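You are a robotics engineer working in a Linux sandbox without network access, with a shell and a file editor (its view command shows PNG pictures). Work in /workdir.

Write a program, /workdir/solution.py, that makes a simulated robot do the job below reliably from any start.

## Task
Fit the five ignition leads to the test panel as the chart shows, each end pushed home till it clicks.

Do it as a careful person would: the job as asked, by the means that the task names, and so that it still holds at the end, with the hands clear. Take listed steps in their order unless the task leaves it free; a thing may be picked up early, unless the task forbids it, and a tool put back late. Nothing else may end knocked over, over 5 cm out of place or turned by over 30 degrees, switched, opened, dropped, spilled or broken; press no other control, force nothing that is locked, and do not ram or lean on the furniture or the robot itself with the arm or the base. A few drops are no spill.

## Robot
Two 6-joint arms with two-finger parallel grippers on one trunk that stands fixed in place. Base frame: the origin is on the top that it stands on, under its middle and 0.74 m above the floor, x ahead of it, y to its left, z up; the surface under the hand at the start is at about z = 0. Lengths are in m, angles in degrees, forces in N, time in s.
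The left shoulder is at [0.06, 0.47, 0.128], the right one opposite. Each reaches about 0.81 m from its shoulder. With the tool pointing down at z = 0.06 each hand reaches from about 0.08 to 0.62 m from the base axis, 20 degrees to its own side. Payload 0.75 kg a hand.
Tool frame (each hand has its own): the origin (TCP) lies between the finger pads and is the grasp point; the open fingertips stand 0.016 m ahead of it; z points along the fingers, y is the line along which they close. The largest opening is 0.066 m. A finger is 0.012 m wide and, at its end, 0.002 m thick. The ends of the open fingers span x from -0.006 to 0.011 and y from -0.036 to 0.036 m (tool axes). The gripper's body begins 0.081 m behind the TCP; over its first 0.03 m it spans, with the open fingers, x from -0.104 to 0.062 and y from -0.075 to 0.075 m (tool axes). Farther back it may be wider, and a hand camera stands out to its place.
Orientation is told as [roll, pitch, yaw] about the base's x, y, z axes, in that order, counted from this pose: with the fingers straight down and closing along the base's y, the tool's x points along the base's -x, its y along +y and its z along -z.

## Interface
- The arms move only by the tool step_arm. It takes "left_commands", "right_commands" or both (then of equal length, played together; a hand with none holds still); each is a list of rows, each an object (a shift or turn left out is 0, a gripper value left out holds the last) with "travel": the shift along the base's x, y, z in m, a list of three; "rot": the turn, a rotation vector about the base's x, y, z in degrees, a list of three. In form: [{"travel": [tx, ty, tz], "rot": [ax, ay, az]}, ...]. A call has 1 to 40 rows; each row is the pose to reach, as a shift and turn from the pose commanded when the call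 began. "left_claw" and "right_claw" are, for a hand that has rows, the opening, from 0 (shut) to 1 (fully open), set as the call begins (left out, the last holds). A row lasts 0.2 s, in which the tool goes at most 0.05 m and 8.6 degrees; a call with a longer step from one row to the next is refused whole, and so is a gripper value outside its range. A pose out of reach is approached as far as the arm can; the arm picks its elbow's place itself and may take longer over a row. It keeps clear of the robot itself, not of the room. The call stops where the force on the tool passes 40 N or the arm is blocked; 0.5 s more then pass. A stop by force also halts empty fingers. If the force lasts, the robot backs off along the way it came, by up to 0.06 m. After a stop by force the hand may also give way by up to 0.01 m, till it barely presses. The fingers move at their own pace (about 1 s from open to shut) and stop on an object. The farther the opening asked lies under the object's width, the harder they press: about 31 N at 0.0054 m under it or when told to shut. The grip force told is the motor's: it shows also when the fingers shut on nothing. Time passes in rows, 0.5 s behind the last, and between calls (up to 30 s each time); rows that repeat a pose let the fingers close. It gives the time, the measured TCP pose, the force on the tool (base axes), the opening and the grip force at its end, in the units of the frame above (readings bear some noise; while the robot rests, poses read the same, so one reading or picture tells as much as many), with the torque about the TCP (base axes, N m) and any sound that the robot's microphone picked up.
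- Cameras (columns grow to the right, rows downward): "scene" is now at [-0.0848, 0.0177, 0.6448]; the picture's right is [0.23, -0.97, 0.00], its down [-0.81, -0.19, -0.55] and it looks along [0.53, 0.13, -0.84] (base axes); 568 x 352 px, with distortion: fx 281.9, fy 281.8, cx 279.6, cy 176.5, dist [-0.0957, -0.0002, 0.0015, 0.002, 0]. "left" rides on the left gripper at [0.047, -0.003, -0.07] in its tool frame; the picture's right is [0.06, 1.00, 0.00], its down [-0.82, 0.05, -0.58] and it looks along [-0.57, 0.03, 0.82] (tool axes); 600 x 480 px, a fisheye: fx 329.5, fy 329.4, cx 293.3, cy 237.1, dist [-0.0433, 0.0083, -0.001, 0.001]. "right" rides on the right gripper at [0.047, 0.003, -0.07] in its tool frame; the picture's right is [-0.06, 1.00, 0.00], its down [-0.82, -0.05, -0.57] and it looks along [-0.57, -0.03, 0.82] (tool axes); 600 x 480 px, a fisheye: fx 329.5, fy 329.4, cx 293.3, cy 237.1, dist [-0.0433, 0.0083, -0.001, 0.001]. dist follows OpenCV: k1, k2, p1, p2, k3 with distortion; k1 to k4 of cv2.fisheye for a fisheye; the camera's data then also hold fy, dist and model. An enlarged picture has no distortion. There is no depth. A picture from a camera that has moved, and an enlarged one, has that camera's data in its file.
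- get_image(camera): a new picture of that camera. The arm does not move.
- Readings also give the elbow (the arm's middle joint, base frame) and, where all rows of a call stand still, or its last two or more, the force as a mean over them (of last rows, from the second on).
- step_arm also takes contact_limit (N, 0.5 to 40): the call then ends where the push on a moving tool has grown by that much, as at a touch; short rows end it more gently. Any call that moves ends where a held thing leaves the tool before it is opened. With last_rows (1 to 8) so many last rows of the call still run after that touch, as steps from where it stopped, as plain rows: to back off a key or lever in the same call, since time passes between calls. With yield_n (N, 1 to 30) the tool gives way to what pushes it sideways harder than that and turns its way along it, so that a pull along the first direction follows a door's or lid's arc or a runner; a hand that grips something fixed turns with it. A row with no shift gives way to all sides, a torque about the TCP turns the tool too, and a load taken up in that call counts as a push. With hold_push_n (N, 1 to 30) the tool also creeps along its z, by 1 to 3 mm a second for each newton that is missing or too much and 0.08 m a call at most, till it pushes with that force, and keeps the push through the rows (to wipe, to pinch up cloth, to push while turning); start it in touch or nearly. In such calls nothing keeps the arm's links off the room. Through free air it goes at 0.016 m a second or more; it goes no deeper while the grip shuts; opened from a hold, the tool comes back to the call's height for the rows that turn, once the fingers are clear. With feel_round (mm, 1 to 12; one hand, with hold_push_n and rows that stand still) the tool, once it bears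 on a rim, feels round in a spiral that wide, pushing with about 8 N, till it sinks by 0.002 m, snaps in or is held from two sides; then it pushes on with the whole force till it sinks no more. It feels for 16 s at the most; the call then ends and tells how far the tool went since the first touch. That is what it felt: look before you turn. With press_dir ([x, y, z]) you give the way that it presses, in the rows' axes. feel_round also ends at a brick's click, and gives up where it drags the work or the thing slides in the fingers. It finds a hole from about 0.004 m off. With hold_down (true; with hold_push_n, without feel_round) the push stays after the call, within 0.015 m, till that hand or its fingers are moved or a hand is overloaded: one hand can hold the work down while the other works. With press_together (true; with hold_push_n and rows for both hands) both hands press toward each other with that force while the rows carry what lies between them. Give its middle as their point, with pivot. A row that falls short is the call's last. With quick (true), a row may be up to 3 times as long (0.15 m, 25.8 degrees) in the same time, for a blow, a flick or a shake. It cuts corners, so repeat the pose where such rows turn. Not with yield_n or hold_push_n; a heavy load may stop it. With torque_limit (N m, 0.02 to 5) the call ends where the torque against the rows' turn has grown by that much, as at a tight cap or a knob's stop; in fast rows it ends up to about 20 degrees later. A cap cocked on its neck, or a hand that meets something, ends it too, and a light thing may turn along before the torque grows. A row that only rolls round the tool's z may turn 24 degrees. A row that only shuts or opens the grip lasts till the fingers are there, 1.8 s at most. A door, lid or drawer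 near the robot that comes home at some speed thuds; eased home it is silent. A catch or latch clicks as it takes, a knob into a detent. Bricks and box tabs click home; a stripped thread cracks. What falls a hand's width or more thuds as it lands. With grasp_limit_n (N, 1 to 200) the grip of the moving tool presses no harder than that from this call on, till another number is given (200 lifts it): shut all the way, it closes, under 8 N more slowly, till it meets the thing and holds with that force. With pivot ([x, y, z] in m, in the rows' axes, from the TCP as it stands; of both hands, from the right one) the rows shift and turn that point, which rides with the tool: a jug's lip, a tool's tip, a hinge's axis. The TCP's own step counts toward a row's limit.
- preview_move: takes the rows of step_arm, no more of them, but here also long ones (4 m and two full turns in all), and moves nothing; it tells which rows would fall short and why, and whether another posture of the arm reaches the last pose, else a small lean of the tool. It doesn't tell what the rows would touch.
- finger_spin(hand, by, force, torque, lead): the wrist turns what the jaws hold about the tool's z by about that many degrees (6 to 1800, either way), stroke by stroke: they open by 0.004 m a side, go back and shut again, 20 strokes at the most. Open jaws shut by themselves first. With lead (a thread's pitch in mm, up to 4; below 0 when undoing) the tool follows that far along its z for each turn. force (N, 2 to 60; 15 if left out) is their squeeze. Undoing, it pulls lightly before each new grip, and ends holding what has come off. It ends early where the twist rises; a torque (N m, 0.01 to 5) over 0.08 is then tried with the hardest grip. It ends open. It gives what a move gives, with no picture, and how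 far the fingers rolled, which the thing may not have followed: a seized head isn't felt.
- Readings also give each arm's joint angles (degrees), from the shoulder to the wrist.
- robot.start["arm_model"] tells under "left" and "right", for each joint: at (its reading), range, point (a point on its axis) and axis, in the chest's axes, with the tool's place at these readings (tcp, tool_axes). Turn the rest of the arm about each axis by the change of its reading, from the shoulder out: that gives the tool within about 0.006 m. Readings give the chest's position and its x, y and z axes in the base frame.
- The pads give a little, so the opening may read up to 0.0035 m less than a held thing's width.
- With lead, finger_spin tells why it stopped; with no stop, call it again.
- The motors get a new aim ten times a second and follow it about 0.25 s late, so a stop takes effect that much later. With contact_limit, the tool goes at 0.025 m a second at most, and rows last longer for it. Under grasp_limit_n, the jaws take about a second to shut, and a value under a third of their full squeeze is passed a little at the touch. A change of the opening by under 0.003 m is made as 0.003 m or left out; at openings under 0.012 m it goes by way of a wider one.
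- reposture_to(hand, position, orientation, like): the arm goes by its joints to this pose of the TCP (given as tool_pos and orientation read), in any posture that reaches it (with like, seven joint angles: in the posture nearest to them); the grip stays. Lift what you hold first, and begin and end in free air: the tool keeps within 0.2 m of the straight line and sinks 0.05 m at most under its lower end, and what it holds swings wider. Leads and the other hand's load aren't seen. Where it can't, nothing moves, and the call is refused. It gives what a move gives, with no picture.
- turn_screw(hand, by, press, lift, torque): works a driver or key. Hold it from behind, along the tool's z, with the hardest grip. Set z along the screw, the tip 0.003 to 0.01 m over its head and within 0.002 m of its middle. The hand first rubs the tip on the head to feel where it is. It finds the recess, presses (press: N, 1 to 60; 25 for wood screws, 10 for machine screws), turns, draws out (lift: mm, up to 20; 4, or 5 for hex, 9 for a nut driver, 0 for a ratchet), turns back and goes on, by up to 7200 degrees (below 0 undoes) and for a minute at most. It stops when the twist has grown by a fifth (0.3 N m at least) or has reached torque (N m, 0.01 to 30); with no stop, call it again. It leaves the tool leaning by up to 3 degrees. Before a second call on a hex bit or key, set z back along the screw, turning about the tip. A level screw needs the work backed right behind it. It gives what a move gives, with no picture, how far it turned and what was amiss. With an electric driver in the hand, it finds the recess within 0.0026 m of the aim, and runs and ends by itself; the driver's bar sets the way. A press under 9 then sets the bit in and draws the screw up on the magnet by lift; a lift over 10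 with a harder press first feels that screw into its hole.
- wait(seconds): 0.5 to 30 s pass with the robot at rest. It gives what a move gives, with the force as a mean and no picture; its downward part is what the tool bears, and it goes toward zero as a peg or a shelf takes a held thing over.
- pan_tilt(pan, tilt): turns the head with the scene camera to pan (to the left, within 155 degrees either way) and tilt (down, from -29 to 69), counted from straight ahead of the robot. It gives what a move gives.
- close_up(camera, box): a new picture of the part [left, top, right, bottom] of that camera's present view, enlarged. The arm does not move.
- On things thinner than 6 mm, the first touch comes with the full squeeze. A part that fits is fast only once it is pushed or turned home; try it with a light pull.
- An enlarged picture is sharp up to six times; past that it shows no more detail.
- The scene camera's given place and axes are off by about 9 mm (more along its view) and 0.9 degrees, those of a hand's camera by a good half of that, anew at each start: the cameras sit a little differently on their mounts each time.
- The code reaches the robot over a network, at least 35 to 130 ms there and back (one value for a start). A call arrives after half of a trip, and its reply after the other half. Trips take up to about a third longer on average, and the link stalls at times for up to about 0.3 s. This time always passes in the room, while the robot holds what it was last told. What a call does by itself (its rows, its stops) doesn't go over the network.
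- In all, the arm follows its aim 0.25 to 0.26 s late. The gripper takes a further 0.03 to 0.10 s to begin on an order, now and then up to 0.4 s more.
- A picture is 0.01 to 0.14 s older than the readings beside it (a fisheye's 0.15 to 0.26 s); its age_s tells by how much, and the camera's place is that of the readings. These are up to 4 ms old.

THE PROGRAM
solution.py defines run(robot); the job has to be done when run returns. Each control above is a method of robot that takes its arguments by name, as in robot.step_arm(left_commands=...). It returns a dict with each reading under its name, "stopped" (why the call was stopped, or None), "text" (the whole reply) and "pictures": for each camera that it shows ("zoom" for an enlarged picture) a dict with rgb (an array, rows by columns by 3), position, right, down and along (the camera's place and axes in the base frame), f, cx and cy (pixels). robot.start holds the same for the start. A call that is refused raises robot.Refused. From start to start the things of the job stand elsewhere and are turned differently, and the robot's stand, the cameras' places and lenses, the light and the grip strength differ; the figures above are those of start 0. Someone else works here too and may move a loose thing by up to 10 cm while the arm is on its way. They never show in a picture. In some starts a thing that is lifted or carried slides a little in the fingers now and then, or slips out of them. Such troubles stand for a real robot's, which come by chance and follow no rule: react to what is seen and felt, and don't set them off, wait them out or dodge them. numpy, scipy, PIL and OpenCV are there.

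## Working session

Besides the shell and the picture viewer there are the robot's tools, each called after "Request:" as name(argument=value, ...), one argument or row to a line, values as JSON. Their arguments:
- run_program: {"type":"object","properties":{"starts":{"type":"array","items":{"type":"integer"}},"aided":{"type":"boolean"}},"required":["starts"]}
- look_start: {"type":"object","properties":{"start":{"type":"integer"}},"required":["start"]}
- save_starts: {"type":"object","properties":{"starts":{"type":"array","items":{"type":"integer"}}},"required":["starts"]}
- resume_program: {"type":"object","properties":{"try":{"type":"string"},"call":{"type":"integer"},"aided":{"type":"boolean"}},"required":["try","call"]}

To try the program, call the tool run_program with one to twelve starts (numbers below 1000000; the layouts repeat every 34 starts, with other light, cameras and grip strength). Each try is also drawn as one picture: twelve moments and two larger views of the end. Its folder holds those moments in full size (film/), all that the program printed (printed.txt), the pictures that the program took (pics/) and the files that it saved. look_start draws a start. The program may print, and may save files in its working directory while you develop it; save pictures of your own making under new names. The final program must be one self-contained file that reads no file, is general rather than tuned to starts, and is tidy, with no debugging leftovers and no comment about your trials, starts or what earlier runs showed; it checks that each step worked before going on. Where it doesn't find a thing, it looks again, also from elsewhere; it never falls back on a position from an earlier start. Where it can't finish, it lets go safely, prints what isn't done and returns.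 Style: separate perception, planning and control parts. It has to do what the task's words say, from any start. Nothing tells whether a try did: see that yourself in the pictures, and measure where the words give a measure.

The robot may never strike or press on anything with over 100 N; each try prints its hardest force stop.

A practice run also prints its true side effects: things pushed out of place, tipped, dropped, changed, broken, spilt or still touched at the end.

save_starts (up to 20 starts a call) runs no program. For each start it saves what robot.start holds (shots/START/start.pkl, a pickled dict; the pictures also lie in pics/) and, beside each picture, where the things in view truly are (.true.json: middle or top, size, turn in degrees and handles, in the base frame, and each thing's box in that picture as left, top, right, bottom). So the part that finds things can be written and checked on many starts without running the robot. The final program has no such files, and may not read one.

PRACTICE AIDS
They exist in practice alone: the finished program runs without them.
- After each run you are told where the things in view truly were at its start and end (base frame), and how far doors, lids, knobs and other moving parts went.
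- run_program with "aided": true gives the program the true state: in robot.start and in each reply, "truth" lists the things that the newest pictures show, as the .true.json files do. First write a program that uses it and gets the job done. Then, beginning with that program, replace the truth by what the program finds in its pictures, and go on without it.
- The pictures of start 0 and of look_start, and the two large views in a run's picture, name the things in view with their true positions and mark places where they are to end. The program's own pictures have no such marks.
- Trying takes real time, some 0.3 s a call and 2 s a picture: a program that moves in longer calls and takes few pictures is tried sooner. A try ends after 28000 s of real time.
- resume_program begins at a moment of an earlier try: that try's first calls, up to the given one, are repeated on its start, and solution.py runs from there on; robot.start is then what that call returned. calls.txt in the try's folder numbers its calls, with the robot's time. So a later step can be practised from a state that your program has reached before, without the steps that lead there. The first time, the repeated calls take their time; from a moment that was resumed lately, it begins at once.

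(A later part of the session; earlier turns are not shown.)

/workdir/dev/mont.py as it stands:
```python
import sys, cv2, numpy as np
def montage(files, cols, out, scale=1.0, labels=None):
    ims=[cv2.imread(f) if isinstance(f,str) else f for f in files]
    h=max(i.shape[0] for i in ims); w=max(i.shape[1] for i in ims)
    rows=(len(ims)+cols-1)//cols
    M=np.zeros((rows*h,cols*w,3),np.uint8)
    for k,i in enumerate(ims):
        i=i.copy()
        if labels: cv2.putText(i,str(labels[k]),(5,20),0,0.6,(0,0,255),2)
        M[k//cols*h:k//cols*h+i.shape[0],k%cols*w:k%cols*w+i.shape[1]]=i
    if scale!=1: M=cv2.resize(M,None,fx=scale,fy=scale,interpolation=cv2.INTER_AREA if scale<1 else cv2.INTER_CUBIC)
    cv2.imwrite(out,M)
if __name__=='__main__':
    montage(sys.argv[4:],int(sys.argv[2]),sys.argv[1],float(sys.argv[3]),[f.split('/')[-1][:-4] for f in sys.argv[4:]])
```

```bash
cd /workdir; cat src/h_look.py
```

```text
# ======================================================================================
# Looking: taking the pictures that perception works on
# ======================================================================================


def zoom_box(view, points, margin):
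    pixels = view.project(np.reshape(points, (-1, 3)))
    low = np.clip(pixels.min(0) - margin, 0, view.size - 40)
    high = np.clip(pixels.max(0) + margin, low + 40, view.size)
    return [int(value) for value in (*low, *high)]


@dataclass
class Survey:
    """The plugs on the bench."""
    free: dict          # the free end for each socket that holds a half-fitted lead
    mates: dict         # for each of the other plugs its mate, if known, and the bend of their cable
    margin: float       # by how much the free ends are likelier than any others
    complete: bool      # whether as many plugs are seen as are left

    @property
    def doubtful(self):
        return self.margin < (2.5 if self.complete else 5)

    @property
    def sure(self):
        return self.margin > (6 if self.complete else 14)


class Lookout:
    """Finds the panel, calibrates the arms on it, and keeps track of the leads."""

    FINGER_BOX, HELD_BOX, BENCH_BOX = [170, 100, 430, 360], [170, 80, 430, 340], [60, 0, 540, 330]
    WIDEST_ZOOM = 480
    HALF_BENCH = np.array([(0, 0, 0), (0.66, 0, 0), (0.66, 0.64, 0), (0.16, 0.58, 0)])
    # For calibration: sideways from the panel's middle, distance, yaw and roll.
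    VIEWPOINTS = [(0.02, 0.2, -10, 0), (0.06, 0.2, 0, 10), (0.0, 0.16, -30, 0), (0.03, 0.15, 0, 30), (0.07, 0.15, 10, 0)]
    # For a second look at the bench: the hand's place, from the panel's middle toward its own side.
    STATIONS = [(-0.13, 0.1), (-0.16, 0.3), (-0.16, 0.0)]

    def __init__(self, robot, arms):
        self.robot, self.arms = robot, arms
        self.room = self.scene = self.bench = None
        self.traced = []        # the leads that were last seen lying with both ends
        self.untouched = []     # the plugs as they lay before the half-fitted lead was begun

    def scene_picture(self, points, margin=0):
        reply = self.robot.close_up(camera="scene", box=zoom_box(self.scene, points, margin))
        return View(reply["pictures"]["zoom"], self.scene.pose)

    def hand_picture(self, arm, box, tool):
        """The sharpest picture of a box, with the camera placed for this pose of the tool, and the fingers' mask."""
        if box[2] - box[0] > self.WIDEST_ZOOM:
            view = View(self.robot.get_image(camera=arm.hand)["pictures"][arm.hand], tool @ arm.mount)
        else:
            view = View(self.robot.close_up(camera=arm.hand, box=box)["pictures"]["zoom"], tool @ arm.mount)
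        return view, finger_mask(view, tool, arm.opening)

    def clear_view(self):
        for arm in self.arms.values():
            arm.park(self.room)

    # ---- the panel

    def find_panel(self):
        """Place the panel by its sockets, and the scene camera by the panel."""
        for pan, tilt in ((0, 60), (5, 56), (-5, 63), (0, 52)):
            self.robot.pan_tilt(pan=pan, tilt=tilt)
            self.scene = View(self.robot.get_image(camera="scene")["pictures"]["scene"])
            guess = guess_panel(self.scene)
            view = self.scene_picture(guess.apply(list(SOCKETS.values())), 10)
            seen = sight_sockets(view, blank(view), guess, list(SOCKETS), 30 * MM, (0.03, 0.02))
            if seen is not None and len(seen.names) >= 7:
                place = view.pose @ seen.camera.inverse()
                panel = Pose(place.apply(SOCKETS["middle"]) * [1, 1, 0], turn(rotvec(place.R) * Z_AXIS))
                self.scene, self.room = self.scene.at(panel @ seen.camera), Room(panel)
                note("panel", panel.p * 1000, yaw_of(panel.R[:, 0]), len(seen.names))  # DEV
                return self.room
        raise Setback("the test panel is not to be seen")

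    def sight(self, arm, view, hidden, slack, doubt, least):
        """Improve the arm's calibration by the open sockets in one of its pictures; False if too few are seen."""
        names = [name for name in SOCKETS if name not in self.room.plugged]
        fill_hulls(hidden, view, [plug_hull(plug) for plug in self.room.fitted_plugs()])
        seen = sight_sockets(view, hidden, self.room.panel, names, slack, doubt)
        if seen is None or len(seen.names) < least:
            note("  no sighting", seen and seen.names)  # DEV
            return False
        centre, before = seen.points.mean(0), arm.pose  # DEV
        arm.calibration.add(arm.angles, arm.mount, seen)
        note("  sighted", seen.names if len(seen.names) < 4 else len(seen.names), (arm.pose.apply(before.local(self.room.panel.apply(centre))) - self.room.panel.apply(centre)) * 1000)  # DEV
        return True

    def viewpoint(self, arm, aside, distance, yaw, roll):
        """A pose from which the hand's camera sees that part of the panel above the fingertips, or None."""
        panel = self.room.panel
        for lean in range(roll, 50, 10):
            R = panel.R @ tool_axes(arm.side * yaw, 35, -arm.side * lean)
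            sight = R @ turn(-0.26 * Y_AXIS) @ Z_AXIS
            pose = Pose(panel.apply([0, 0.04 + arm.side * aside, 0.075]) - distance * sight - R @ arm.mount.p, R)
            if arm.model.posture(pose.moved(0.015 * Z_AXIS)) is not None:
                return pose
        return None

    def locate_hand_camera(self, arm):
        """Find the camera's place on the hand from the fingers, against one background or another."""
        for shift in ((0, 0, 0), (0.04, -0.1 * arm.side, -0.06), (-0.03, -0.16 * arm.side, -0.1)):
            if any(shift):
                arm.go(arm.parking.moved(shift))
            view, _ = self.hand_picture(arm, self.FINGER_BOX, ORIGIN)
            mount = locate_camera_on_hand(view, arm.mount, arm.opening)
            note(arm.hand, "mount", mount and arm.mount.to(mount)[:3] * 1000)  # DEV
            if mount is not None:
                return mount
        raise Setback(f"the {arm.hand} camera does not see its fingers")

    def calibrate(self, arm):
        """Learn where the arm truly is by looking at the sockets from several sides."""
        arm.mount = self.locate_hand_camera(arm)
        arm.calibration = Calibration(arm.nominal, self.room.panel)
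        places = self.room.panel.apply(list(SOCKETS.values()))
        count = 0
        for number, viewpoint in enumerate(self.VIEWPOINTS * 2):
            pose = self.viewpoint(arm, *viewpoint)
            if pose is None or number >= len(self.VIEWPOINTS) and count >= 4:
                continue
            arm.travel(self.room, pose, 0.0, opening=FULL_OPENING)
            slack, doubt, least = (14 * MM, (0.006, 0.03), 3) if count else (55 * MM, (0.02, 0.07), 7)
            lens = arm.lens.at(arm.pose @ arm.mount)
            near = places[np.abs(lens.project(places) - lens.centre)[:, 0] < 230]
            box = zoom_box(lens, near, (slack + 8 * MM) * lens.pixels_per_metre(near.mean(0)))
            count += self.sight(arm, *self.hand_picture(arm, box, arm.pose), slack, doubt, least)
        arm.park(self.room)
        if count < 2:
            raise Setback(f"the {arm.hand} camera does not find the sockets")

    def plug_gaps(self, kinds):
        """For those of these sockets that are seen to hold their kind of plug, how far it stands out."""
        self.clear_view()
        view = self.scene_picture(self.room.panel.apply(list(SOCKETS.values()) + [(-0.07, 0, 0.05)]), 10)
        finder = PlugFinder(view, blank(view))
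        seen = sight_sockets(view, blank(view), self.room.panel, list(SOCKETS), 3 * MM, (0.001, 0.002))
        gaps = {}
        for socket, kind in kinds.items():
            score, gap = finder.standing_out(self.room.seated(kind, socket))
            open_hole = seen is not None and socket in seen.names
            if score < 0.4 or gap > 2.5 * MM: note("    gap", socket, round(score, 2), round(gap * 1000), open_hole)  # DEV
            if score > (0.45 if open_hole else 0.25 if socket in self.room.plugged else 0.33):
                gaps[socket] = gap
        return gaps

    # ---- the leads

    def bench_pictures(self, arm, look):
        """The bench from the head; from the second look on, also from one of the hand's stations."""
        self.clear_view()
        solids = self.room.solids() + [solid for other in self.arms.values() for solid in other.solids()]
        views = [self.scene_picture(self.HALF_BENCH * [1, side, 1]) for side in (1, -1)]
        pictures = [(view, fill_hulls(blank(view), view, solids)) for view in views]
        x, y = self.STATIONS[(look - 1) % len(self.STATIONS)]
        pose = look and plan_station(self.room, arm.model, self.room.panel.apply([x, 0.04 + y * arm.side, 0.22]))
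        if pose:
            arm.travel(self.room, pose, 0.2, opening=FULL_OPENING)
            view, hidden = self.hand_picture(arm, self.BENCH_BOX, arm.pose)
            hidden[hidden.any(1).argmax() - 5:] = 1
            pictures.insert(0, (view, fill_hulls(hidden, view, self.room.solids()[1:])))
        return pictures

    def loose_plugs(self):
        """The plugs on the bench, of each kind no more than are left to fit."""
        left = [kind for socket, kind in PLUG_FOR.items() if socket not in self.room.plugged]
        seen = [plug for plug in self.bench.plugs() if self.room.on_bench(plug.tip)]
        return [plug for kind in SHAPES for plug in [plug for plug in seen if plug.kind == kind][:left.count(kind)]]

    def raised_ends(self, sockets):
        return {socket: self.bench.shadow(self.room.seated(PLUG_FOR[socket], socket)) for socket in sockets}

    def survey(self, arm, half_fitted, look):
        """Find the plugs on the bench, and follow the cables from the sockets of the half-fitted leads."""
        self.bench = BenchMap(self.bench_pictures(arm, look))
        plugs, raised = self.loose_plugs(), self.raised_ends(half_fitted)
        if not raised:
            self.untouched = plugs + (self.untouched if look else [])
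        options = [self.remembered(lead) if lead.ends[1] in plugs else self.dragged(lead)
                   for lead in self.bench.leads(plugs, list(raised.values()))]
        gain, leads = best_pairing(options)
        self.traced = [lead for lead in leads
                       if lead.ends[1] in plugs and (lead.cost < UNTRACED or lead.ends[1].kind == "grey")]
        hanging = {socket: lead for socket, end in raised.items() for lead in leads if lead.ends[1] is end}
        margins = [gain - best_pairing([other for other in options if other is not hanging.get(socket)])[0]
                   for socket in raised]
        free = {socket: lead.ends[0] for socket, lead in hanging.items()}
        note("survey", look, len(plugs), "plugs", [(round(lead.cost), round(lead.bend)) for lead in leads], np.round(margins, 1))  # DEV
        mates = {lead.ends[k]: (lead.ends[1 - k], (-1) ** k * lead.bend) for lead in self.traced for k in (0, 1)}
        return Survey(free, {plug: mates.get(plug, (None, 0.0)) for plug in plugs if plug not in free.values()},
                      min(margins, default=np.inf), len(plugs) + len(self.room.plugged) == len(SOCKETS))

    def remembered(self, lead):
        """A lead whose ends have not moved is still the one that was traced before."""
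        for old in self.traced:
            if all(any(same_place(end, other) for other in old.ends) for end in lead.ends) and old.cost < lead.cost:
                return Lead(lead.ends, old.cost, old.bend * (1 if same_place(lead.ends[0], old.ends[0]) else -1))
        return lead

    def dragged(self, lead):
        """The free end of a half-fitted lead has been dragged along, so a plug that has not moved is hardly it."""
        unmoved = any(same_place(lead.ends[0], plug) for plug in self.untouched)
        return replace(lead, cost=lead.cost + (20 if unmoved else -5))

    def runs_to_bench(self, arm, sockets):
        """Whether a cable from one of these sockets ends in a lying plug that has no mate on the bench."""
        single = [plug for plug, (mate, _) in self.survey(arm, [], 0).mates.items() if mate is None]
        leads = self.bench.leads(single, list(self.raised_ends(sockets).values())) if single else []
        return any(lead.ends[1] not in single and lead.cost < UNTRACED - 6 for lead in leads)

    def lying_plug(self, arm, guess, slack):
        """The plug under the hovering hand, and the finder that tells what lies round it."""
        box = zoom_box(arm.lens.at(arm.pose @ arm.mount), guess.middle, 150)
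        finder = PlugFinder(*self.hand_picture(arm, box, arm.pose))
        plug = finder.lying(guess, slack)
        if plug is None:
            raise Setback("the plug is no longer where it was seen")
        note("  lying", (plug.middle - guess.middle) * 1000, round(wrap(yaw_of(plug.axis) - yaw_of(guess.axis))), plug.middle * 1000)  # DEV
        return plug, finder

    def measure_hold(self, arm, at_socket=False):
        """See how the plug sits in the fingers; before a socket, also where that is."""
        if arm.opening < 2 * arm.held.shape.radius - 4 * MM:
            raise Setback("the fingers do not hold the plug by its body")
        view, hidden = self.hand_picture(arm, self.HELD_BOX, ORIGIN)
        held = PlugFinder(view, hidden).held(arm.held)
        if held is None:
            raise Setback("the plug is not seen between the fingers")
        note("  held", arm.opening, (held.tip - arm.held.tip) * 1000, np.degrees(np.cross(arm.held.axis, held.axis)))  # DEV
        arm.held = held
        if at_socket:
            hidden |= Silhouette(view, held, hidden).mask
            self.sight(arm, view.at(arm.pose @ arm.mount), hidden, 4 * MM, (0.002, 0.01), 1)
```

```bash
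cd /workdir; cat src/i_task.py
```

```text
# ======================================================================================
# The job
# ======================================================================================


def note(*words):  # DEV
    print(*words)  # DEV


@dataclass
class End:
    """A plug that is to be fitted; partner is the socket that holds the lead's other end already, if any."""
    hand: str
    kind: str
    socket: str
    partner: str


@dataclass
class Candidate:
    """A lying plug that may serve as an end, and what speaks against fitting it and against laying it elsewhere."""
    end: End
    plug: Plug
    costs: np.ndarray
    rest: Rest


@dataclass
class Choice:
    """Which arm takes a plug and how, the holds that it may use, and whether it only lays the plug elsewhere."""
    candidate: Candidate
    arm: Arm
    grip: Grip
    holds: list
    shifting: bool


class Job:
    CRUISE = 0.15
    STANDS_OUT = 4.5 * MM
    HOPELESS = 8.5     # the cost of a second end beyond which its lead is better begun anew
    TRIES, LOOKS, PRESSES, RESTARTS = 12, 4, 4, 2
    AIMS = (0, 0), (0, 0), (0, 1.5), (0, -1.5), (1.5, 0), (-1.5, 0)

    def __init__(self, robot):
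        self.arms = {hand: Arm(robot, hand) for hand in SIDES}
        self.lookout = Lookout(robot, self.arms)
        self.room = None
        self.missed = []     # the plugs that were tried since the last one was fitted, and how
        self.restarts = dict.fromkeys(SOCKETS, 0)
        self.short = {}      # by how much the plugs that have not clicked stand out of their sockets

    # ---- deciding

    def leads_to_fit(self):
        """The open ends of each lead that is not yet fitted, with the half-fitted leads first."""
        plugged = {} if self.room is None else self.room.plugged
        leads = [[End(hand, kind, socket, other if other in plugged else None)
                  for (kind, socket), (_, other) in (ends, ends[::-1]) if socket not in plugged] for hand, ends in CHART]
        return sorted(filter(None, leads), key=len)

    def candidates(self, ends):
        """The plugs that may serve as one of these ends. Where that is in doubt, look again from elsewhere."""
        half_fitted = [lead[0].partner for lead in self.leads_to_fit() if lead[0].partner]
        first, margin, likely = ends[0], -np.inf, []
        for look in range(self.LOOKS):
            survey = self.lookout.survey(self.arms[first.hand], half_fitted, look)
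            if first.partner:
                found = [self.second_end(first, survey)] if first.partner in survey.free else []
            else:
                found = [self.first_end(ends, plug, survey) for plug in survey.mates
                         if plug.kind in (end.kind for end in ends)]
            if found and survey.sure:
                return found
            if found and survey.margin > margin:
                margin, likely = survey.margin, found
        return likely

    def first_end(self, ends, plug, survey):
        """Leads are taken from the proper hand's side: first those before the panel, and such as drag no other along.

        A lead is begun at the end that leaves the other trailing outward, clear of the fitted leads.
        If it lies badly for that, it is towed outward by the trailing end.
        """
        room, side = self.room, SIDES[ends[0].hand]
        end = next(end for end in ends if end.kind == plug.kind)
        mate, bend = survey.mates[plug]
        both, outward = [plug] if mate is None else [plug, mate], room.outward(plug.middle, side)
        cost = (8 * abs(outward) + 20 * (outward < -0.05) + 6 * (not any(map(room.in_front, both)))
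                + 2.5 * any(room.in_wake(plug, other, side) for other in survey.mates if other not in both))
        covered = any(map(room.under_leads, both))
        trailing = plug.kind == ends[1].kind if mate is None else side * bend > 0
        if trailing:
            return Candidate(end, plug, cost + np.array([14, 4]), Rest(outward + (0.25 if covered or not mate else 0.13)))
        socket = room.outward(room.seated(end.kind, end.socket).tip, side)
        cramped = covered or mate is not None and room.outward(mate.middle, side) < socket + 30 * MM
        return Candidate(end, plug, cost + np.array([8, 9] if cramped else [0, 6]), Rest(tether=mate and mate.rear))

    def second_end(self, end, survey):
        plug = survey.free[end.partner]
        cost = 4 * self.room.under_leads(plug, but=end.partner) + self.HOPELESS * survey.doubtful
        return Candidate(end, plug, cost + np.array([0, 5]), self.tethered(end))

    def tethered(self, end):
        return Rest(tether=self.room.seated(PLUG_FOR[end.partner], end.partner).rear)

    def choose(self, candidates):
        """The best grip on one of these plugs, by either arm, for fitting it or else for laying it elsewhere; or None."""
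        options = [(candidate.costs[shifting] + shifting * len(self.missed) + 3 * (arm.hand != candidate.end.hand),
                    candidate, arm, shifting)
                   for candidate in candidates for arm in self.arms.values() for shifting in (0, 1)]
        choices = []
        for handicap, candidate, arm, shifting in sorted(options, key=lambda option: option[0]):
            if any(choice.grip.cost < handicap for choice in choices):
                break
            plug, socket = candidate.plug, candidate.end.socket
            holds = shifting_holds(plug.kind) if shifting else fitting_holds(self.room, arm.model, arm.side, plug.kind, socket)
            grip = plan_grip(self.room, arm.model, plug, holds)
            if grip is not None:
                grip = place_fingers(grip, self.lookout.bench.clutter)
                misses = sum(same_place(plug, other) * (1 + (way == (arm, shifting))) for other, way in self.missed)
                choices.append(Choice(candidate, arm, replace(grip, cost=grip.cost + handicap + 2 * misses), holds, shifting))
        return min(choices, key=lambda choice: choice.grip.cost, default=None)

    # ---- handling

    def pick(self, choice):
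        """Hover over the plug until it lies as the grip expects, take it and lift it."""
        arm, grip = choice.arm, choice.grip
        arm.travel(self.room, grip.hover, self.CRUISE, opening=grip.opening + 12 * MM)
        for slack in (24 * MM, 6 * MM, 6 * MM):
            plug, finder = self.lookout.lying_plug(arm, grip.plug, slack)
            grip = plan_grip(self.room, arm.model, plug, choice.holds)
            if grip is None:
                raise Setback("the plug cannot be gripped where it lies")
            grip = place_fingers(grip, finder.clutter)
            miss = arm.pose.to(grip.hover)
            if norm(miss[:2]) < 10 * MM and abs(miss[2]) < 15 * MM and norm(miss[3:]) < 0.15:
                break
            arm.go(grip.hover)
        note("  grip", grip.pitch, grip.roll, grip.depth, np.array(grip.gaps) * 1000, grip.standoff * 1000, round(grip.cost, 2))  # DEV
        arm.go(grip.above, opening=grip.opening)
        if norm(arm.pose.to(grip.above)[:2]) > 2 * MM:
            arm.go(grip.above)
        arm.go(grip.pose.moved(-1.5 * MM * Z_AXIS), pace=8 * MM)
        note("  down", grip.pose.to(arm.pose)[:3] * 1000, arm.force)  # DEV
        arm.grip(0.0)
        arm.held = grip.plug.seen_from(grip.centred)
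        arm.go(grip.above, pace=8 * MM)
        arm.go(grip.hover, pace=10 * MM)
        if not choice.shifting:
            self.lookout.measure_hold(arm)
        elif arm.opening < 1.5 * MM:
            raise Setback("the fingers hold nothing")

    def planned_fit(self, arm, socket, *rolls):
        fit = plan_fit(self.room, arm.model, arm.side, arm.held, socket, *rolls)
        if fit is None:
            raise Setback("the plug cannot be fitted as it is held")
        return fit

    def fit(self, arm, socket):
        """Carry the held plug to its socket, push it home and let go of it."""
        seated = self.room.seated(arm.held.kind, socket)
        nose = seated.shape.nose
        fit = self.planned_fit(arm, socket)
        arm.travel(self.room, fit.drawn(nose + 40 * MM, 25 * MM), self.CRUISE, pace=30 * MM)
        for aside, above in self.AIMS:
            arm.go(fit.drawn(nose + 22 * MM))
            self.lookout.measure_hold(arm, at_socket=True)
            fit = self.planned_fit(arm, socket, (fit.roll - 5, fit.roll, fit.roll + 5))
            fit = replace(fit, pose=fit.drawn(0, above * MM).moved(aside * MM * fit.pose.R[:, 1]))
            note("  fit", socket, fit.roll, round(fit.cost, 2), aside, above)  # DEV
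            insertion = Insertion(arm, fit, seated, arm.held)
            if insertion.enter():
                insertion.push_home()
            if insertion.deep or not insertion.withdraw():
                self.note_fitted(insertion, socket)
                return self.leave(insertion)
        raise Setback(f"the plug does not go home in socket {socket}")

    def note_fitted(self, insertion, socket):
        self.room.plugged[socket], self.short[socket] = PLUG_FOR[socket], max(insertion.nose - insertion.depth, 2 * MM)
        if insertion.clicked:
            del self.short[socket]

    def note_empty(self, socket):
        del self.room.plugged[socket]
        self.short.pop(socket, None)

    def leave(self, insertion):
        """Let go of a plug that is in its socket."""
        arm = insertion.arm
        arm.relax()
        arm.held = None
        arm.grip(release_opening(insertion.held.kind))
        arm.go(arm.pose.moved(45 * MM * insertion.fit.up - 10 * MM * insertion.inward), pace=10 * MM)
        note("   off", arm.force)  # DEV

    def retakes(self, socket, arms):
        """For each of these arms that can take the plug in this socket, the work on it."""
        seated = self.room.seated(PLUG_FOR[socket], socket)
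        insertions = []
        for arm in arms:
            holds = fitting_holds(self.room, arm.model, arm.side, seated.kind, socket)
            if holds:
                held = usual_hold(seated.kind, min(holds, key=lambda hold: hold[3])[0])
                insertions.append(Insertion(arm, plan_fit(self.room, arm.model, arm.side, held, socket), seated, held))
        if not insertions:
            raise Setback(f"no hand can take the plug in socket {socket}")
        return insertions

    def retake(self, insertion, gap):
        """Grip a plug that stands out of its socket by this much."""
        arm, fit = insertion.arm, insertion.fit
        arm.travel(self.room, fit.drawn(gap + 10 * MM, 45 * MM), self.CRUISE, release_opening(insertion.held.kind) + MM)
        for up in (20 * MM, 0, 0):
            arm.go(fit.drawn(gap, up), pace=6 * MM)
        note("   at", *insertion.where())  # DEV
        arm.grip(0.0)

    def press(self, socket, number):
        """Take a plug anew that stands short of home, first with the arm that pushes harder there, and push on."""
        mouth = self.room.panel.apply(SOCKETS[socket])
        insertions = self.retakes(socket, sorted(self.arms.values(), key=lambda arm: arm.weakness(mouth)))
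        insertion = insertions[number % len(insertions)]
        note(insertion.arm.hand, "PRESS", socket, insertion.fit.roll, self.short[socket])  # DEV
        try:
            self.retake(insertion, self.short[socket])
            insertion.push_home()
            self.note_fitted(insertion, socket)
        finally:
            self.leave(insertion)

    def unplug(self, arm, socket, rest):
        """Pull a plug out of its socket and lay it down."""
        self.restarts[socket] += 1
        insertion, = self.retakes(socket, [arm])
        note(arm.hand, "UNPLUG", socket, insertion.fit.roll)  # DEV
        try:
            self.retake(insertion, self.short.get(socket, 0.0))
            if not insertion.withdraw():
                raise Setback(f"the plug does not come out of socket {socket}")
        except Setback:
            self.leave(insertion)
            raise
        self.note_empty(socket)
        arm.held, self.missed, self.lookout.untouched = insertion.held, [], []
        self.lay_aside(arm, rest)

    def put_down(self, arm, rest):
        """Let go of the held plug just over a free spot."""
        pose = plan_rest(self.room, arm.model, self.lookout.bench, arm.held, arm.side, rest)
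        if pose is not None:
            arm.travel(self.room, pose.moved(40 * MM * Z_AXIS), min(arm.pose.p[2] + 0.06, self.CRUISE), pace=30 * MM)
            arm.go(pose.moved(14 * MM * Z_AXIS), pace=8 * MM)

    def let_go(self, arm):
        arm.held = None
        arm.grip(30 * MM)
        if arm.pose.p[2] < HOVER:
            arm.go(arm.pose.moved(25 * MM * Z_AXIS), pace=12 * MM)

    def lay_aside(self, arm, rest):
        """Leave the hand empty, whatever it holds."""
        try:
            arm.relax()
            if arm.held is not None and arm.opening > 1.5 * MM:
                self.put_down(arm, rest)
        except Setback as setback:
            print(f"Letting go where the hand is: {setback}")
        self.let_go(arm)

    # ---- the whole

    def prepare(self):
        for arm in self.arms.values():
            arm.follow(line(arm.model, arm.angles, arm.model.posture(arm.parking)), opening=36 * MM)
        self.room = self.lookout.find_panel()
        for arm in self.arms.values():
            self.lookout.calibrate(arm)

    def attempt(self, ends):
        """One try at a lead: look, take a plug, and fit it or lay it where it can be taken better.

        A half-fitted lead whose free end cannot be told or taken is pulled out and towed into the open.
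        """
        choice, first = self.choose(self.candidates(ends)), ends[0]
        hopeless = choice is None or choice.grip.cost > self.HOPELESS
        if hopeless and first.partner and self.restarts[first.partner] < self.RESTARTS:
            return self.unplug(self.arms[first.hand], first.partner, Rest(outward=np.inf))
        if choice is None:
            raise Setback("no plug for it is seen that can be gripped")
        arm, candidate = choice.arm, choice.candidate
        note(arm.hand, candidate.plug.kind, candidate.end.socket, self.room.panel.local(candidate.plug.tip) * 1000, round(yaw_of(candidate.plug.axis)), "SHIFT" * choice.shifting, round(choice.grip.cost, 1))  # DEV
        self.missed.append((candidate.plug, (arm, choice.shifting)))
        try:
            self.pick(choice)
            if not choice.shifting:
                self.fit(arm, candidate.end.socket)
                self.missed = []
        finally:
            if self.missed:
                self.lay_aside(arm, candidate.rest)
        if first.partner and first.socket in self.room.plugged and self.leads_to_fit():
            self.check_wiring(arm, first)

    def check_wiring(self, arm, end):
        """Take a second end out again if it turns out to belong to another lead."""
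        if self.lookout.runs_to_bench(arm, [end.socket, end.partner]):
            print(f"Sockets {end.partner} and {end.socket} seem to hold two different leads.")
            if self.restarts[end.socket] < self.RESTARTS:
                self.unplug(arm, end.socket, self.tethered(end))

    def review(self, ends):
        """Bring what is known of the fitted plugs, and of these ends, into line with what is seen."""
        sockets = {*self.room.plugged, *(end.socket for end in ends)}
        gaps = self.lookout.plug_gaps({socket: kind for socket, kind in PLUG_FOR.items() if socket in sockets})
        for socket, gap in gaps.items():
            if socket not in self.room.plugged or gap > self.STANDS_OUT:
                self.room.plugged[socket], self.short[socket] = PLUG_FOR[socket], gap
        for socket in [socket for socket in self.room.plugged if socket not in gaps]:
            print(f"The plug is no longer in socket {socket}.")
            self.note_empty(socket)

    def work(self):
        tries, presses = dict.fromkeys(SOCKETS, 0), dict.fromkeys(SOCKETS, 0)
        while True:
            short = [socket for socket in self.short if presses[socket] < self.PRESSES]
            leads = [ends for ends in self.leads_to_fit() if tries[ends[0].socket] < self.TRIES]
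            if not short and not leads:
                return
            socket = short[0] if short else leads[0][0].socket
            try:
                if short:
                    presses[socket] += 1
                    self.press(socket, presses[socket] - 1)
                else:
                    tries[socket] += 1
                    self.attempt(leads[0])
            except Setback as setback:
                print(f"Setback at socket {socket}: {setback}")
                note("SETBACK", setback)  # DEV
            self.review([] if short else leads[0])

    def finish(self):
        """Leave the hands open and clear, and tell what is not done."""
        for arm in self.arms.values():
            try:
                if arm.held is not None:
                    self.let_go(arm)
                if self.room is not None:
                    arm.park(self.room)
            except Setback as setback:
                print(f"The {arm.hand} arm stays where it is: {setback}")
        left = [end.socket for lead in self.leads_to_fit() for end in lead] + list(self.short)
        print(f"Not done: no plug is home in {', '.join(left)}." if left else "All five leads are fitted.")


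def run(robot):
    job = Job(robot)
    try:
        job.prepare()
        job.work()
    except Setback as setback:
        print(f"Giving up: {setback}")
    job.finish()
```

```bash
cd /workdir; cat src/g_control.py; cat dev/build.sh dev/tl.py dev/svlib.py dev/svshow.py
```

```text
# ======================================================================================
# Control: one arm
# ======================================================================================


class Setback(Exception):
    """A step did not work; the job looks again and tries anew."""


class Arm:
    """Moves one arm to true poses, and presses with it, in spite of its soft joints."""

    PLAY = np.radians([0.15, 0.6, 0.45, 0.15, 0.2, 0.18])     # by which friction makes each joint lag
    STIFFNESS = np.array([68.0, 200, 240, 45, 120, 8])         # of each joint, in N m a radian
    TURNING = np.radians(0.1)                                  # a joint's step that is worth a reversal
    MOST_LAG = 63 * MM                                         # beyond this a push needs hold_push_n
    EMPTY = 9 * MM                                             # an opening that is too narrow for a plug

    def __init__(self, robot, hand):
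        self.robot, self.hand, self.side = robot, hand, SIDES[hand]
        self.nominal = Kinematics.of(robot.start, hand)
        self.calibration = Calibration(self.nominal, ORIGIN)
        self.lens = View(robot.start["pictures"][hand])
        self.parking = Pose(np.array([0.24, 0.48 * self.side, 0.33]), tool_axes(0, 0))
        self.heard, self.held = "", None
        self.take(robot.start)
        self.mount = self.reading.inverse() @ self.lens.pose
        self.aim, self.slack = self.angles, np.zeros(6)

    @property
    def model(self):
        return self.calibration.model

    @property
    def pose(self):
        return self.model.forward(self.angles)

    def take(self, reply):
        """Note the readings of a reply."""
        axes = Rotation.from_euler("xyz", reply[f"{self.hand}_orientation"], degrees=True).as_matrix() @ TOOL_DOWN
        self.reading = Pose(np.array(reply[f"{self.hand}_tool_pos"]), axes)
        rough = np.radians(reply[f"{self.hand}_joint angles"])[JOINTS]
        fine = self.nominal.inverse(self.reading, rough)
        self.angles = fine if fine is not None and np.abs(fine - rough).max() < 0.03 else rough
        self.opening = reply[f"{self.hand}_opening"]
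        self.force = np.array(reply.get(f"{self.hand}_mean force", reply[f"{self.hand}_wrist_force"]))  # DEV
        self.heard += str(reply.get("heard", ""))
        return reply

    def drive(self, aims, opening=None, **options):
        """Command these joint angles, one set a row. Returns why the call was stopped, or None."""
        origin = self.nominal.forward(self.aim)
        steps = [origin.to(self.nominal.forward(aim)) for aim in aims]
        options[f"{self.hand}_commands"] = [{"travel": step[:3].tolist(), "rot": np.degrees(step[3:]).tolist()}
                                            for step in steps]
        if opening is not None:
            options[f"{self.hand}_claw"] = float(np.clip(opening / FULL_OPENING, 0, 1))
        try:
            stopped = self.take(self.robot.step_arm(**options))["stopped"]
        except self.robot.Refused as refusal:
            raise Setback(f"a move of the {self.hand} arm was refused: {refusal}") from refusal
        self.aim, self.slack = (self.angles, np.zeros(6)) if stopped else (aims[-1], self.slack)
        return stopped

    def rows(self, aims, pace):
        """The way from the present command through these aims, cut into steps that fit into a row."""
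        rows = [self.aim]
        for aim in aims:
            step = self.nominal.forward(rows[-1]).to(self.nominal.forward(aim))
            count = int(max(norm(step[:3]) / pace, norm(step[3:]) / 0.11) + 0.999) or 1
            rows += list(np.linspace(rows[-1], aim, count + 1)[1:])
        return rows[1:]

    def grip(self, opening):
        self.drive([self.aim], opening)

    def follow(self, path, pace=40 * MM, opening=None):
        """Pass through these postures; each joint's command leads by the play that it has to take up."""
        start = before = self.aim - self.PLAY * self.slack
        aims = []
        for angles in path:
            self.slack = np.clip(self.slack + (angles - before) / self.TURNING, -1, 1)
            aims.append(angles + self.PLAY * self.slack)
            before = angles
        rows = self.rows(aims, pace)
        for first in range(0, len(rows), 30):
            part = rows[first:first + 30]
            stopped = self.drive(part + part[-1:], opening)
            if stopped:
                raise Setback(f"the {self.hand} arm was {stopped}")
        trust = 0.6 + 0.4 * ramp(np.abs(before - start).max(), 0.03, 0.1)
        self.aim = self.aim + trust * (self.angles - before)

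    def wound(self, pose, point, force):
        """The aim at which the joints are wound up so that a point of the tool at this pose presses with that force."""
        angles = self.model.inverse(pose, self.angles)
        if angles is None:
            raise Setback(f"the {self.hand} arm cannot reach that far")
        tool, points, axes = self.model.chain(angles)
        jacobian = np.c_[np.cross(axes, tool.apply(point) - points), axes].T
        onward = angles - self.angles + np.linalg.solve(jacobian, np.r_[0.3 * MM * force, 0, 0, 0])
        return angles + self.PLAY * np.clip(onward / self.TURNING, -1, 1) + force @ jacobian[:3] / self.STIFFNESS

    def lag(self, aim):
        return self.nominal.forward(aim).p - self.reading.p

    def lean(self, steps, point):
        """Go through these poses and forces, with which a point of the held plug presses, a row each."""
        aims = [self.wound(pose, point, force) for pose, force in steps]
        self.drive(self.rows(aims, 25 * MM) + aims[-1:] * 2)
        if self.opening < self.EMPTY:
            raise Setback("the plug has slipped out of the fingers")

    def weakness(self, point):
        """Grows with how far the first joint gives when the hand pushes ahead at this point."""
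        reach = (point - self.model.points[0])[:2]
        return norm(reach) * abs(reach[1])

    def push(self, pose, point, force):
        """Make for this pose while a point of the tool presses straight on with that force."""
        aim = self.wound(pose, point, force)
        share = min(self.MOST_LAG / norm(self.lag(aim)), 1)
        self.lean([(pose, share * force)] * 3, point)
        if share < 1:
            way = unit(self.lag(aim) - self.lag(self.wound(pose, point, 0.9 * force)))
            self.drive(self.rows([aim], 40 * MM) + [aim] * 7, hold_push_n=float(force @ way), press_dir=way.tolist())

    def relax(self):
        """Stop pressing."""
        self.slack = np.zeros(6)
        self.drive(self.rows([self.angles] * 2, 25 * MM))

    def go(self, pose, pace=20 * MM, opening=None):
        """Move on a straight line to a pose nearby."""
        goal = self.model.inverse(pose, self.angles)
        if goal is None:
            raise Setback(f"the {self.hand} arm cannot reach that far")
        self.follow(line(self.model, self.angles, goal, pace), pace * 1.5, opening)

    def travel(self, room, pose, height, opening=None, pace=40 * MM):
        """Move to a pose far off, clear of the room."""
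        goal = self.model.posture(pose)
        width = max(self.opening, opening or 0)
        path = None if goal is None else plan_route(room, self.model, self.angles, goal, width, self.held, height)
        if path is None:
            raise Setback(f"the {self.hand} arm has no clear way")
        self.follow(path, pace, opening)

    def park(self, room):
        """Move out of the scene camera's view of the bench."""
        if norm(self.pose.p - self.parking.p) > 0.04:
            self.travel(room, self.parking, 0.2)

    def solids(self):
        """Hulls round the links and the hand."""
        tool, points, _ = self.model.chain(self.angles)
        foot = points[1] * [1, 1, 0]
        rods = [(foot, foot, 0.125), (foot, points[1], 0.09), (points[1], points[2], 0.06), (points[2], points[4], 0.06)]
        hand = [tool.apply(balls[:, None, :3] + (balls[:, 3, None, None] + 8 * MM) * BALL)
                for balls in (HAND_BODY, finger_balls(self.opening))]
        return [np.r_[a + radius * BALL, b + radius * BALL] for a, b, radius in rods] + hand


# ======================================================================================
# Control: pushing a plug home
# ======================================================================================


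class Insertion:
    """Works the plug that an arm holds into one socket."""

    INSIDE, OFF_LINE, LAST_STRETCH = 4 * MM, 3.5 * MM, 6.5 * MM
    # Forces ahead, away from the arm's own side and up, one after the other whenever the plug stands still.
    PUSHES = [(10, 0, 0), (14, 0, 0), (18, 0, 0), (22, 0, 3), (24, 5, -3), (24, -4, 0), (26, 5, 3), (26, 0, -4), (28, 6, 0)]

    def __init__(self, arm, fit, seated, held):
        self.arm, self.fit, self.seated, self.held = arm, fit, seated, held
        self.nose, self.inward, self.tip = seated.shape.nose, seated.axis, held.tip
        arm.heard = ""

    @property
    def depth(self):
        """How far the tip is beyond the socket's mouth."""
        return self.nose + (self.arm.pose.apply(self.tip) - self.seated.tip) @ self.inward

    @property
    def in_line(self):
        return norm(np.cross(self.arm.pose.apply(self.tip) - self.seated.tip, self.inward)) < self.OFF_LINE

    @property
    def clicked(self):
        return "snap" in self.arm.heard and self.depth > self.nose - self.INSIDE

    @property
    def deep(self):
        """Whether the socket would hold the plug by itself."""
        return self.clicked or self.in_line and self.depth > self.nose - self.LAST_STRETCH

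    def pose_at(self, depth):
        return self.fit.drawn(self.nose - depth)

    def where(self):  # DEV
        plug = self.held.carried_by(self.arm.pose)  # DEV
        return (plug.tip - self.seated.tip + self.nose * self.inward) * 1000, np.degrees(np.cross(self.inward, plug.axis))[1:], self.arm.force, self.arm.heard  # DEV

    def enter(self):
        """Set the tip on the mouth and circle it under a light push until it slips in."""
        for gap in (10, 3):
            self.arm.go(self.pose_at(-gap * MM), pace=4 * MM)
        note("   set", *self.where())  # DEV
        steps = [(self.pose_at(depth * MM), np.zeros(3)) for depth in (-1, 1, 3)]
        for force, radius in ((4, 1.5), (7, 2.5), (10, 2.5)):
            centre = self.pose_at(max(self.depth, MM) + 2 * MM)
            ring = [centre.moved(radius * MM * turn(angle * self.inward) @ self.fit.up)
                    for angle in np.linspace(0, 2 * np.pi, 9)]
            self.arm.lean(steps + [(pose, force * self.inward) for pose in [centre] * 2 + ring + [centre]], self.tip)
            note("   wiggle", force, *self.where())  # DEV
            if self.depth > self.INSIDE or not self.in_line:
                break
            steps = []
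        return self.depth > self.INSIDE and self.in_line

    def shove(self, way, pushes, done):
        """Push (way 1) or pull (way -1) until done, harder and with a waggle each time that the plug stands still."""
        pushes = list(pushes)
        while pushes and not done():
            before, (ahead, aside, up) = self.depth, pushes[0]
            lead = np.clip(self.nose + MM - before, MM, 3 * MM) if way > 0 else -4 * MM
            force = way * (ahead * self.inward - aside * self.arm.side * Y_AXIS) + up * Z_AXIS
            self.arm.push(self.pose_at(before + lead), self.tip, force)
            note("   push" if way > 0 else "   pull", ahead, *self.where())  # DEV
            if way * (self.depth - before) < 2 * MM:
                del pushes[0]
        self.arm.relax()

    def push_home(self):
        self.shove(1, self.PUSHES, lambda: self.clicked or not self.in_line or self.depth > self.nose + 8 * MM)

    def withdraw(self):
        """Draw the plug out; False if it is fast in the socket."""
        self.arm.relax()
        self.shove(-1, [(0, 0, 0), (3, 0, 0), (6, 0, 0)] + self.PUSHES, lambda: self.depth < 0)
        if self.depth > self.INSIDE and self.in_line:
            return False
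        self.arm.go(self.pose_at(-22 * MM), pace=8 * MM)
        return True


#!/bin/bash
cd /workdir
for f in src/[a-y]*.py; do cat $f; done > solution.py
for f in "$@"; do cat dev/$f.py >> solution.py; done
python -m py_compile solution.py && wc -l solution.py
from svlib import *
def load_tiles(s):
    d=pickle.load(open(f'/workdir/runs/030_start{s}/tiles.pkl','rb'))
    P=[(View(pic,Pose(p,R)),cv2.imdecode(h,0)) for pic,p,R,h in d['pics']]
    Z=[(spot,View(pic,Pose(p,R))) for spot,pic,p,R in d['zooms']]
    return P,Room(Pose(*d['panel'])),Z
STARTS=[2,5,12,13,18,20,24,26,27,28,29,31]
if __name__=='__main__':
    ims=[];lab=[]
    for s in STARTS:
        P,room,Z=load_tiles(s)
        for k,(spot,v) in enumerate(Z[:2]):
            c=v.project(np.r_[spot,0.007]).astype(int); im=np.pad(v.rgb[:,:,::-1],((150,150),(150,150),(0,0)))
            ims.append(im[c[1]+20:c[1]+280,c[0]+20:c[0]+280].copy()); lab.append(f'{s}.{k}')
    print(v.rgb.shape,v.pixels_per_metre(np.r_[spot,0]))
    montage(ims,7,'/workdir/view/m1.png',1.0,lab)
import sys; sys.path.insert(0,'/workdir/dev')
from lib import *
import lib
def load_sv(name):
    d=pickle.load(open(f'/workdir/dev/sv/{name}.pkl','rb'))
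    P=[(View(lib._Pic(pic),Pose(p,R)),cv2.imdecode(h,0)) for pic,p,R,h in d['pics']]
    room=Room(Pose(*d['panel'])); room.plugged=d['plugged']
    return P,room,d['look']
def half_of(room): return [a[1] for _,e in CHART for a,b in (e,e[::-1]) if a[1] in room.plugged and b[1] not in room.plugged]
from svlib import *
# svshow.py cols name... : the bench maps' plugs drawn into the first (or left) picture, cropped
ims=[];lab=[]
for name in sys.argv[2:]:
    k=0
    if name.endswith('r'): name,k=name[:-1],-1
    P,room,look=load_sv((os.environ.get('R','028')+'_start'+name) if len(name)<8 else name); B=BenchMap(P); plugs=B.plugs()
    v,h=P[k]; im=v.rgb[:,:,::-1].copy(); im[h>0]=im[h>0]//4*3
    for p in plugs: dots(im,v.project(np.linspace(p.tip,p.rear,8)),{'boot':(0,0,255),'orange':(0,255,0),'grey':(255,255,0)}[p.kind],0.8)
    if not (look and k==0): im=cv2.resize(im[0:290,110:560] if k==0 else im[0:290,0:450],None,fx=1.3,fy=1.3,interpolation=cv2.INTER_CUBIC)
    else: im=cv2.resize(im[:387],(585,377))
    ims.append(im); lab.append(name[-6:])
    print(name,[(p.kind[0],*np.round(room.panel.local(p.tip)[:2]*1000).astype(int).tolist()) for p in plugs])
montage(ims,int(sys.argv[1]),'/workdir/view/m1.png',1.0,lab)
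```

```bash
cd /workdir; ls -la runs/030_start12 runs/029_start52 | head -40; cat dev/lib.py dev/logproxy.py dev/pics.py dev/dec.py dev/smoke.py; ls shots | head -50 | tr '\n' ' '; nproc
```

```text
runs/029_start52:
total 2384
drwxr-xr-x  2 agent agent    4096 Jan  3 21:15 .
drwxr-xr-x 96 agent agent    4096 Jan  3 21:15 ..
-rw-r--r--  1 agent agent    7466 Jan  1  1970 calls.txt
-rw-r--r--  1 agent agent 1526029 Jan  1  1970 film.png
-rw-r--r--  1 agent agent  767467 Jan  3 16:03 log.pkl
-rw-r--r--  1 agent agent   11619 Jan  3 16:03 notes.txt
-rw-r--r--  1 agent agent     132 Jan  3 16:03 printed.txt
-rw-r--r--  1 agent agent  107585 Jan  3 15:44 solution.py

runs/030_start12:
total 3532
drwxr-xr-x  2 agent agent    4096 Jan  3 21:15 .
drwxr-xr-x 96 agent agent    4096 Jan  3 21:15 ..
-rw-r--r--  1 agent agent     161 Jan  1  1970 calls.txt
-rw-r--r--  1 agent agent 1087041 Jan  1  1970 film.png
-rw-r--r--  1 agent agent      94 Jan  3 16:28 printed.txt
-rw-r--r--  1 agent agent  107573 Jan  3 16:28 solution.py
-rw-r--r--  1 agent agent 2398422 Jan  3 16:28 tiles.pkl
import sys,pickle,glob,os,json
sys.path.insert(0,'/workdir/dev')
exec(compile(''.join(open(f).read() for f in sorted(glob.glob('/workdir/src/[a-y]*.py'))),'/workdir/dev/all_src.py','exec'))
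open('/workdir/dev/all_src.py','w').write(''.join(open(f).read() for f in sorted(glob.glob('/workdir/src/[a-y]*.py'))))
from mont import montage
np.set_printoptions(precision=2,suppress=True,linewidth=200)
def tool(r,h): return Pose(np.array(r[h+'_tool_pos']),Rotation.from_euler('xyz',r[h+'_orientation'],degrees=True).as_matrix()@TOOL_DOWN)
def dots(im,px,col=(0,255,0),r=0.9):
    for q in np.asarray(px).reshape(-1,2):
        if np.all(np.abs(q)<5000): cv2.circle(im,tuple(int(a) for a in q*16),int(r*16),col,-1,cv2.LINE_AA,4)
class _Pic(dict):
    def __missing__(s,k):
        if k=='rgb': return np.ascontiguousarray(cv2.imread(s['file'])[:,:,::-1])
        raise KeyError(k)
def load(run):
    log=pickle.load(open(f'/workdir/runs/{run}/log.pkl','rb'))
    files=iter(sorted(f for f in glob.glob(f'/workdir/runs/{run}/pics/*.png') if '/000_' not in f))
    for i,(n,k,r) in enumerate(log):
        for c,p in list(r.get('pictures',{}).items()):
            if 'png' in p: p['rgb']=cv2.imdecode(p.pop('png'),1)
            elif 'rgb' not in p: r['pictures'][c]=_Pic(p,file=next(files) if i else f'/workdir/runs/{run}/pics/000_{c}.png')
    return log
class Done(BaseException): pass
class Replay:
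    class Refused(Exception): pass
    def __init__(s,run,stop=None): s.log=load(run); s.start=s.log[0][2]; s.i=0; s.stop=stop or len(s.log)-1
    def __getattr__(s,name):
        def f(**k):
            if s.i>=s.stop: raise Done()
            s.i+=1; n,kk,r=s.log[s.i]
            if n!=name: print('DIVERGED at',s.i,n,name); raise Done()
            return r
        return f
def show_plug(view,hidden,*plugs):
    im=view.rgb[:,:,::-1].copy()
    for p,c in zip(plugs,((0,0,255),(0,255,0),(255,255,0))):
        if p is not None: dots(im,view.project(Silhouette(view,p,hidden).points),c,0.7)
    return im
def view_of(r): return View(list(r['pictures'].values())[0])


import pickle as _pickle, traceback as _tb, time as _time
np.set_printoptions(precision=1,suppress=True,linewidth=200)
class _Proxy:
    def __init__(s,robot):
        s._r=robot; s.Refused=robot.Refused; s.start=robot.start; s.log=[('start',{},s._pack(robot.start))]; s.inside=0
    def _pack(s,r):
        r=dict(r); r['pictures']={c:{k:v for k,v in p.items() if k!='rgb'} for c,p in r.get('pictures',{}).items()}
        return r
    def __getattr__(s,name):
        def f(**k):
            t=_time.time(); r=getattr(s._r,name)(**k); s.inside+=_time.time()-t; s.log.append((name,k,s._pack(r)))
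            if len(s.log)%40==0: _pickle.dump(s.log,open('log.pkl','wb'))
            return r
        return f
_run=run
_P=None
_LINES=open('notes.txt','w',buffering=1)
def note(*words):
    print('[%d]'%(len(_P.log)-1),*[round(w,4) if isinstance(w,float) else w for w in words],file=_LINES)
def run(robot):
    global _P
    _P=_Proxy(robot); t=_time.time()
    try: _run(_P)
    except Exception:
        print(_tb.format_exc()[-700:]); note(_tb.format_exc())
    finally:
        _pickle.dump(_P.log,open('log.pkl','wb')); print('real %.0f s, in calls %.0f s, cpu %.0f s'%(_time.time()-t,_P.inside,_time.process_time()))
import sys; sys.path.insert(0,'/workdir/dev')
from lib import *
# pics.py cols scale run:a-b run:a,b ...
ims=[];lab=[]
for spec in sys.argv[3:]:
    run,sel=spec.split(':'); log=load(run); idx=[]
    for part in sel.split(','):
        a,*b=part.split('-'); idx+=range(int(a),int(b[0] if b else a)+1)
    for i in idx:
        if i<len(log) and log[i][2].get('pictures'): ims.append(view_of(log[i][2]).rgb[:,:,::-1].copy()); lab.append(i)
montage(ims,int(sys.argv[1]),'view/m1.png',float(sys.argv[2]),lab)
import sys,glob,re
for a in sys.argv[1:]:
  for f in sorted(glob.glob(f'/workdir/runs/{a}*/notes.txt')):
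    out=[]
    for l in open(f):
        w=l.split()
        if len(w)<3: continue
        if w[1] in('left','right') and w[2]!='mount':
            if w[2] in('PRESS','UNPLUG'): out.append(f'{w[0]}{w[1][0]}:{w[2]}-{w[3]}')
            else:
                n=[float(x) for x in re.findall(r'-?\d+\.?\d*',l.split('[')[2])]
                out.append(f"{w[0]}{w[1][0]}:{w[2][0]}>{'~' if 'SHIFT' in l else w[3][:2]}({n[0]:.0f},{n[1]:.0f},{n[3]:.0f})"+(f'c{n[4]:.0f}' if n[4]%6>2 and 0 else ''))
        if w[1]=='SETBACK': out.append('!'+'_'.join(w[3:6]))
        if w[1]=='survey' and w[2]!='0': out.append('L'+w[2])
    print(f.split('/')[-2],' '.join(out))
import sys; sys.path.insert(0,'/workdir/dev')
from lib import *
import lib
R=Replay(sys.argv[1],int(sys.argv[2])); job=Job(R)
lib.note=lambda *w: print(R.i,*w) if w[0] in('left','right','survey','  grip','SETBACK') else None
try: job.prepare(); job.work()
except (Done,Setback) as e: print(e)
0 1 10 11 12 13 14 15 16 17 18 19 2 20 21 22 23 24 25 26 27 28 29 3 30 31 32 33 4 5 6 7 8 9 2
```

```bash
cd /workdir; cat src/c_panel.py | head -80; cat dev/sv3.py; cat dev/ed.py
```

```text
# ======================================================================================
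# Perception: edges, fingers and the panel
# ======================================================================================


def sample(image, pixels):
    """Bilinear samples of an image at an array of pixel positions with two leading axes."""
    pixels = np.asarray(pixels, np.float32)
    return cv2.remap(image, pixels[..., 0], pixels[..., 1], cv2.INTER_LINEAR,
                     borderMode=cv2.BORDER_REPLICATE)


def blur(image, sigma):
    return cv2.GaussianBlur(image.astype(np.float32), (0, 0), sigma)


def log_value(view, sigma=0.6):
    return np.log(blur(view.rgb, sigma).max(2) + 12)


def normals_of(view, points, tangents, pose=None):
    """Pixels of points on a curve, and the curve's normals in the picture."""
    pixels = view.project(points, pose)
    along = unit(view.project(points + 1e-4 * tangents, pose) - pixels)
    return pixels, np.stack([along[..., 1], -along[..., 0]], -1)


def nearest_edges(image, pixels, normals, reach):
    """The strongest step near each pixel along its normal: rising in grey, any in colour."""
    steps = np.arange(-reach - 1, reach + 1.01, 0.5)
    profiles = sample(image, pixels[:, None] + steps[None, :, None] * normals[:, None])
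    slope = profiles[:, 4:] - profiles[:, :-4]
    if slope.ndim == 3:
        slope = np.linalg.norm(slope, axis=2)
    steps = steps[2:-2]
    best = np.clip((slope * np.exp(-0.5 * (steps / reach) ** 2)).argmax(1), 1, len(steps) - 2)
    before, peak, after = (slope[np.arange(len(best)), best + k] for k in (-1, 0, 1))
    nudge = np.clip(0.5 * (before - after) / np.minimum(before - 2 * peak + after, -1e-6), -1, 1)
    return pixels + (steps[best] + 0.5 * nudge)[:, None] * normals, peak


def robust(residuals, scale):
    """Residuals whose squares add up to a Cauchy loss."""
    return np.sign(residuals) * np.sqrt(np.log1p((residuals / scale) ** 2))


def solve(residuals, start):
    return least_squares(residuals, start, x_scale=1e-3, max_nfev=30).x


def finger_edges(opening):
    points, tangents = [], []
    for side in (-1, 1):
        corners = (FINGER_OUTLINE + [0, opening / 2, 0]) * [1, side, 1]
        for a, b, count in zip(corners, corners[1:], (14, 1, 8, 14)):
            points += [a + (b - a) * (k + 1) / (count + 1) for k in range(count)]
            tangents += [-side * unit(b - a)] * count
    return np.array(points), np.array(tangents)


def locate_camera_on_hand(view, nominal, opening):
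    """The hand camera's pose in the tool frame from the outline of the fingers, or None."""
    points, tangents = finger_edges(opening)
    _, normals = normals_of(view, points, tangents, nominal)
    shifts = grid(*zip(nominal.R.T, [15 * MM] * 3, np.array([1.25, 1.25, 2.5]) * MM))
    pixels = view.project(points[None] - shifts[:, None], nominal)
    coarse, gap = log_value(view, view.f[0] / 250), view.f[0] / 150
    contrast = sample(coarse, pixels + gap * normals) - sample(coarse, pixels - gap * normals)
    x = np.r_[shifts[np.clip(contrast, -0.4, 0.4).mean(1).argmax()], 0, 0, 0]
    image = blur(view.rgb, 0.6)
    for reach in (6, 3, 2):
        edges, strength = nearest_edges(image, view.project(points, nominal.moved(x[:3], x[3:])), normals, reach)

        def misses(x):
            return np.sum((view.project(points, nominal.moved(x[:3], x[3:])) - edges) * normals, 1)

        x = solve(lambda x: np.r_[robust(misses(x), reach / 4) * np.minimum(strength / 20, 1), x[3:] / 0.008], x)
    found = (np.abs(misses(x)) < 0.7) & (strength > 10)
    return nominal.moved(x[:3], x[3:]) if found.mean() > 0.75 else None

from svlib import *
import lib
lib.note=lambda *w: print('   ',*w)
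def go(names,check=None):
    L=Lookout(None,{})
    for name in names:
        P,room,look=load_sv('028_start'+name); L.room=room; L.bench_pictures=lambda arm,look:P
        print(name)
        s=L.survey(None,half_of(room),look)
        print('      ',{k:room.panel.local(p.tip)[:2]*1000 for k,p in s.free.items()},'sure',s.sure,'doubt',s.doubtful)
        if check and name in check: print('      crossed',L.runs_to_bench(None,check[name]))
go(['36_031','36_058','36_062','36_096','36_121','36_125','36_213','36_240','36_266'],{'36_266':['1','white'],'36_096':['2','blue'],'36_213':['coil','middle']})
go(['49_217','49_246','49_250'])
def sub(path,old,new):
    s=open(path).read(); assert s.count(old)==1,(path,old[:60],s.count(old)); open(path,'w').write(s.replace(old,new))
def cut(path,a,b,new):
    s=open(path).read(); i=s.index(a); j=s.index(b,i+1) if b else len(s); open(path,'w').write(s[:i]+new+s[j:])
```

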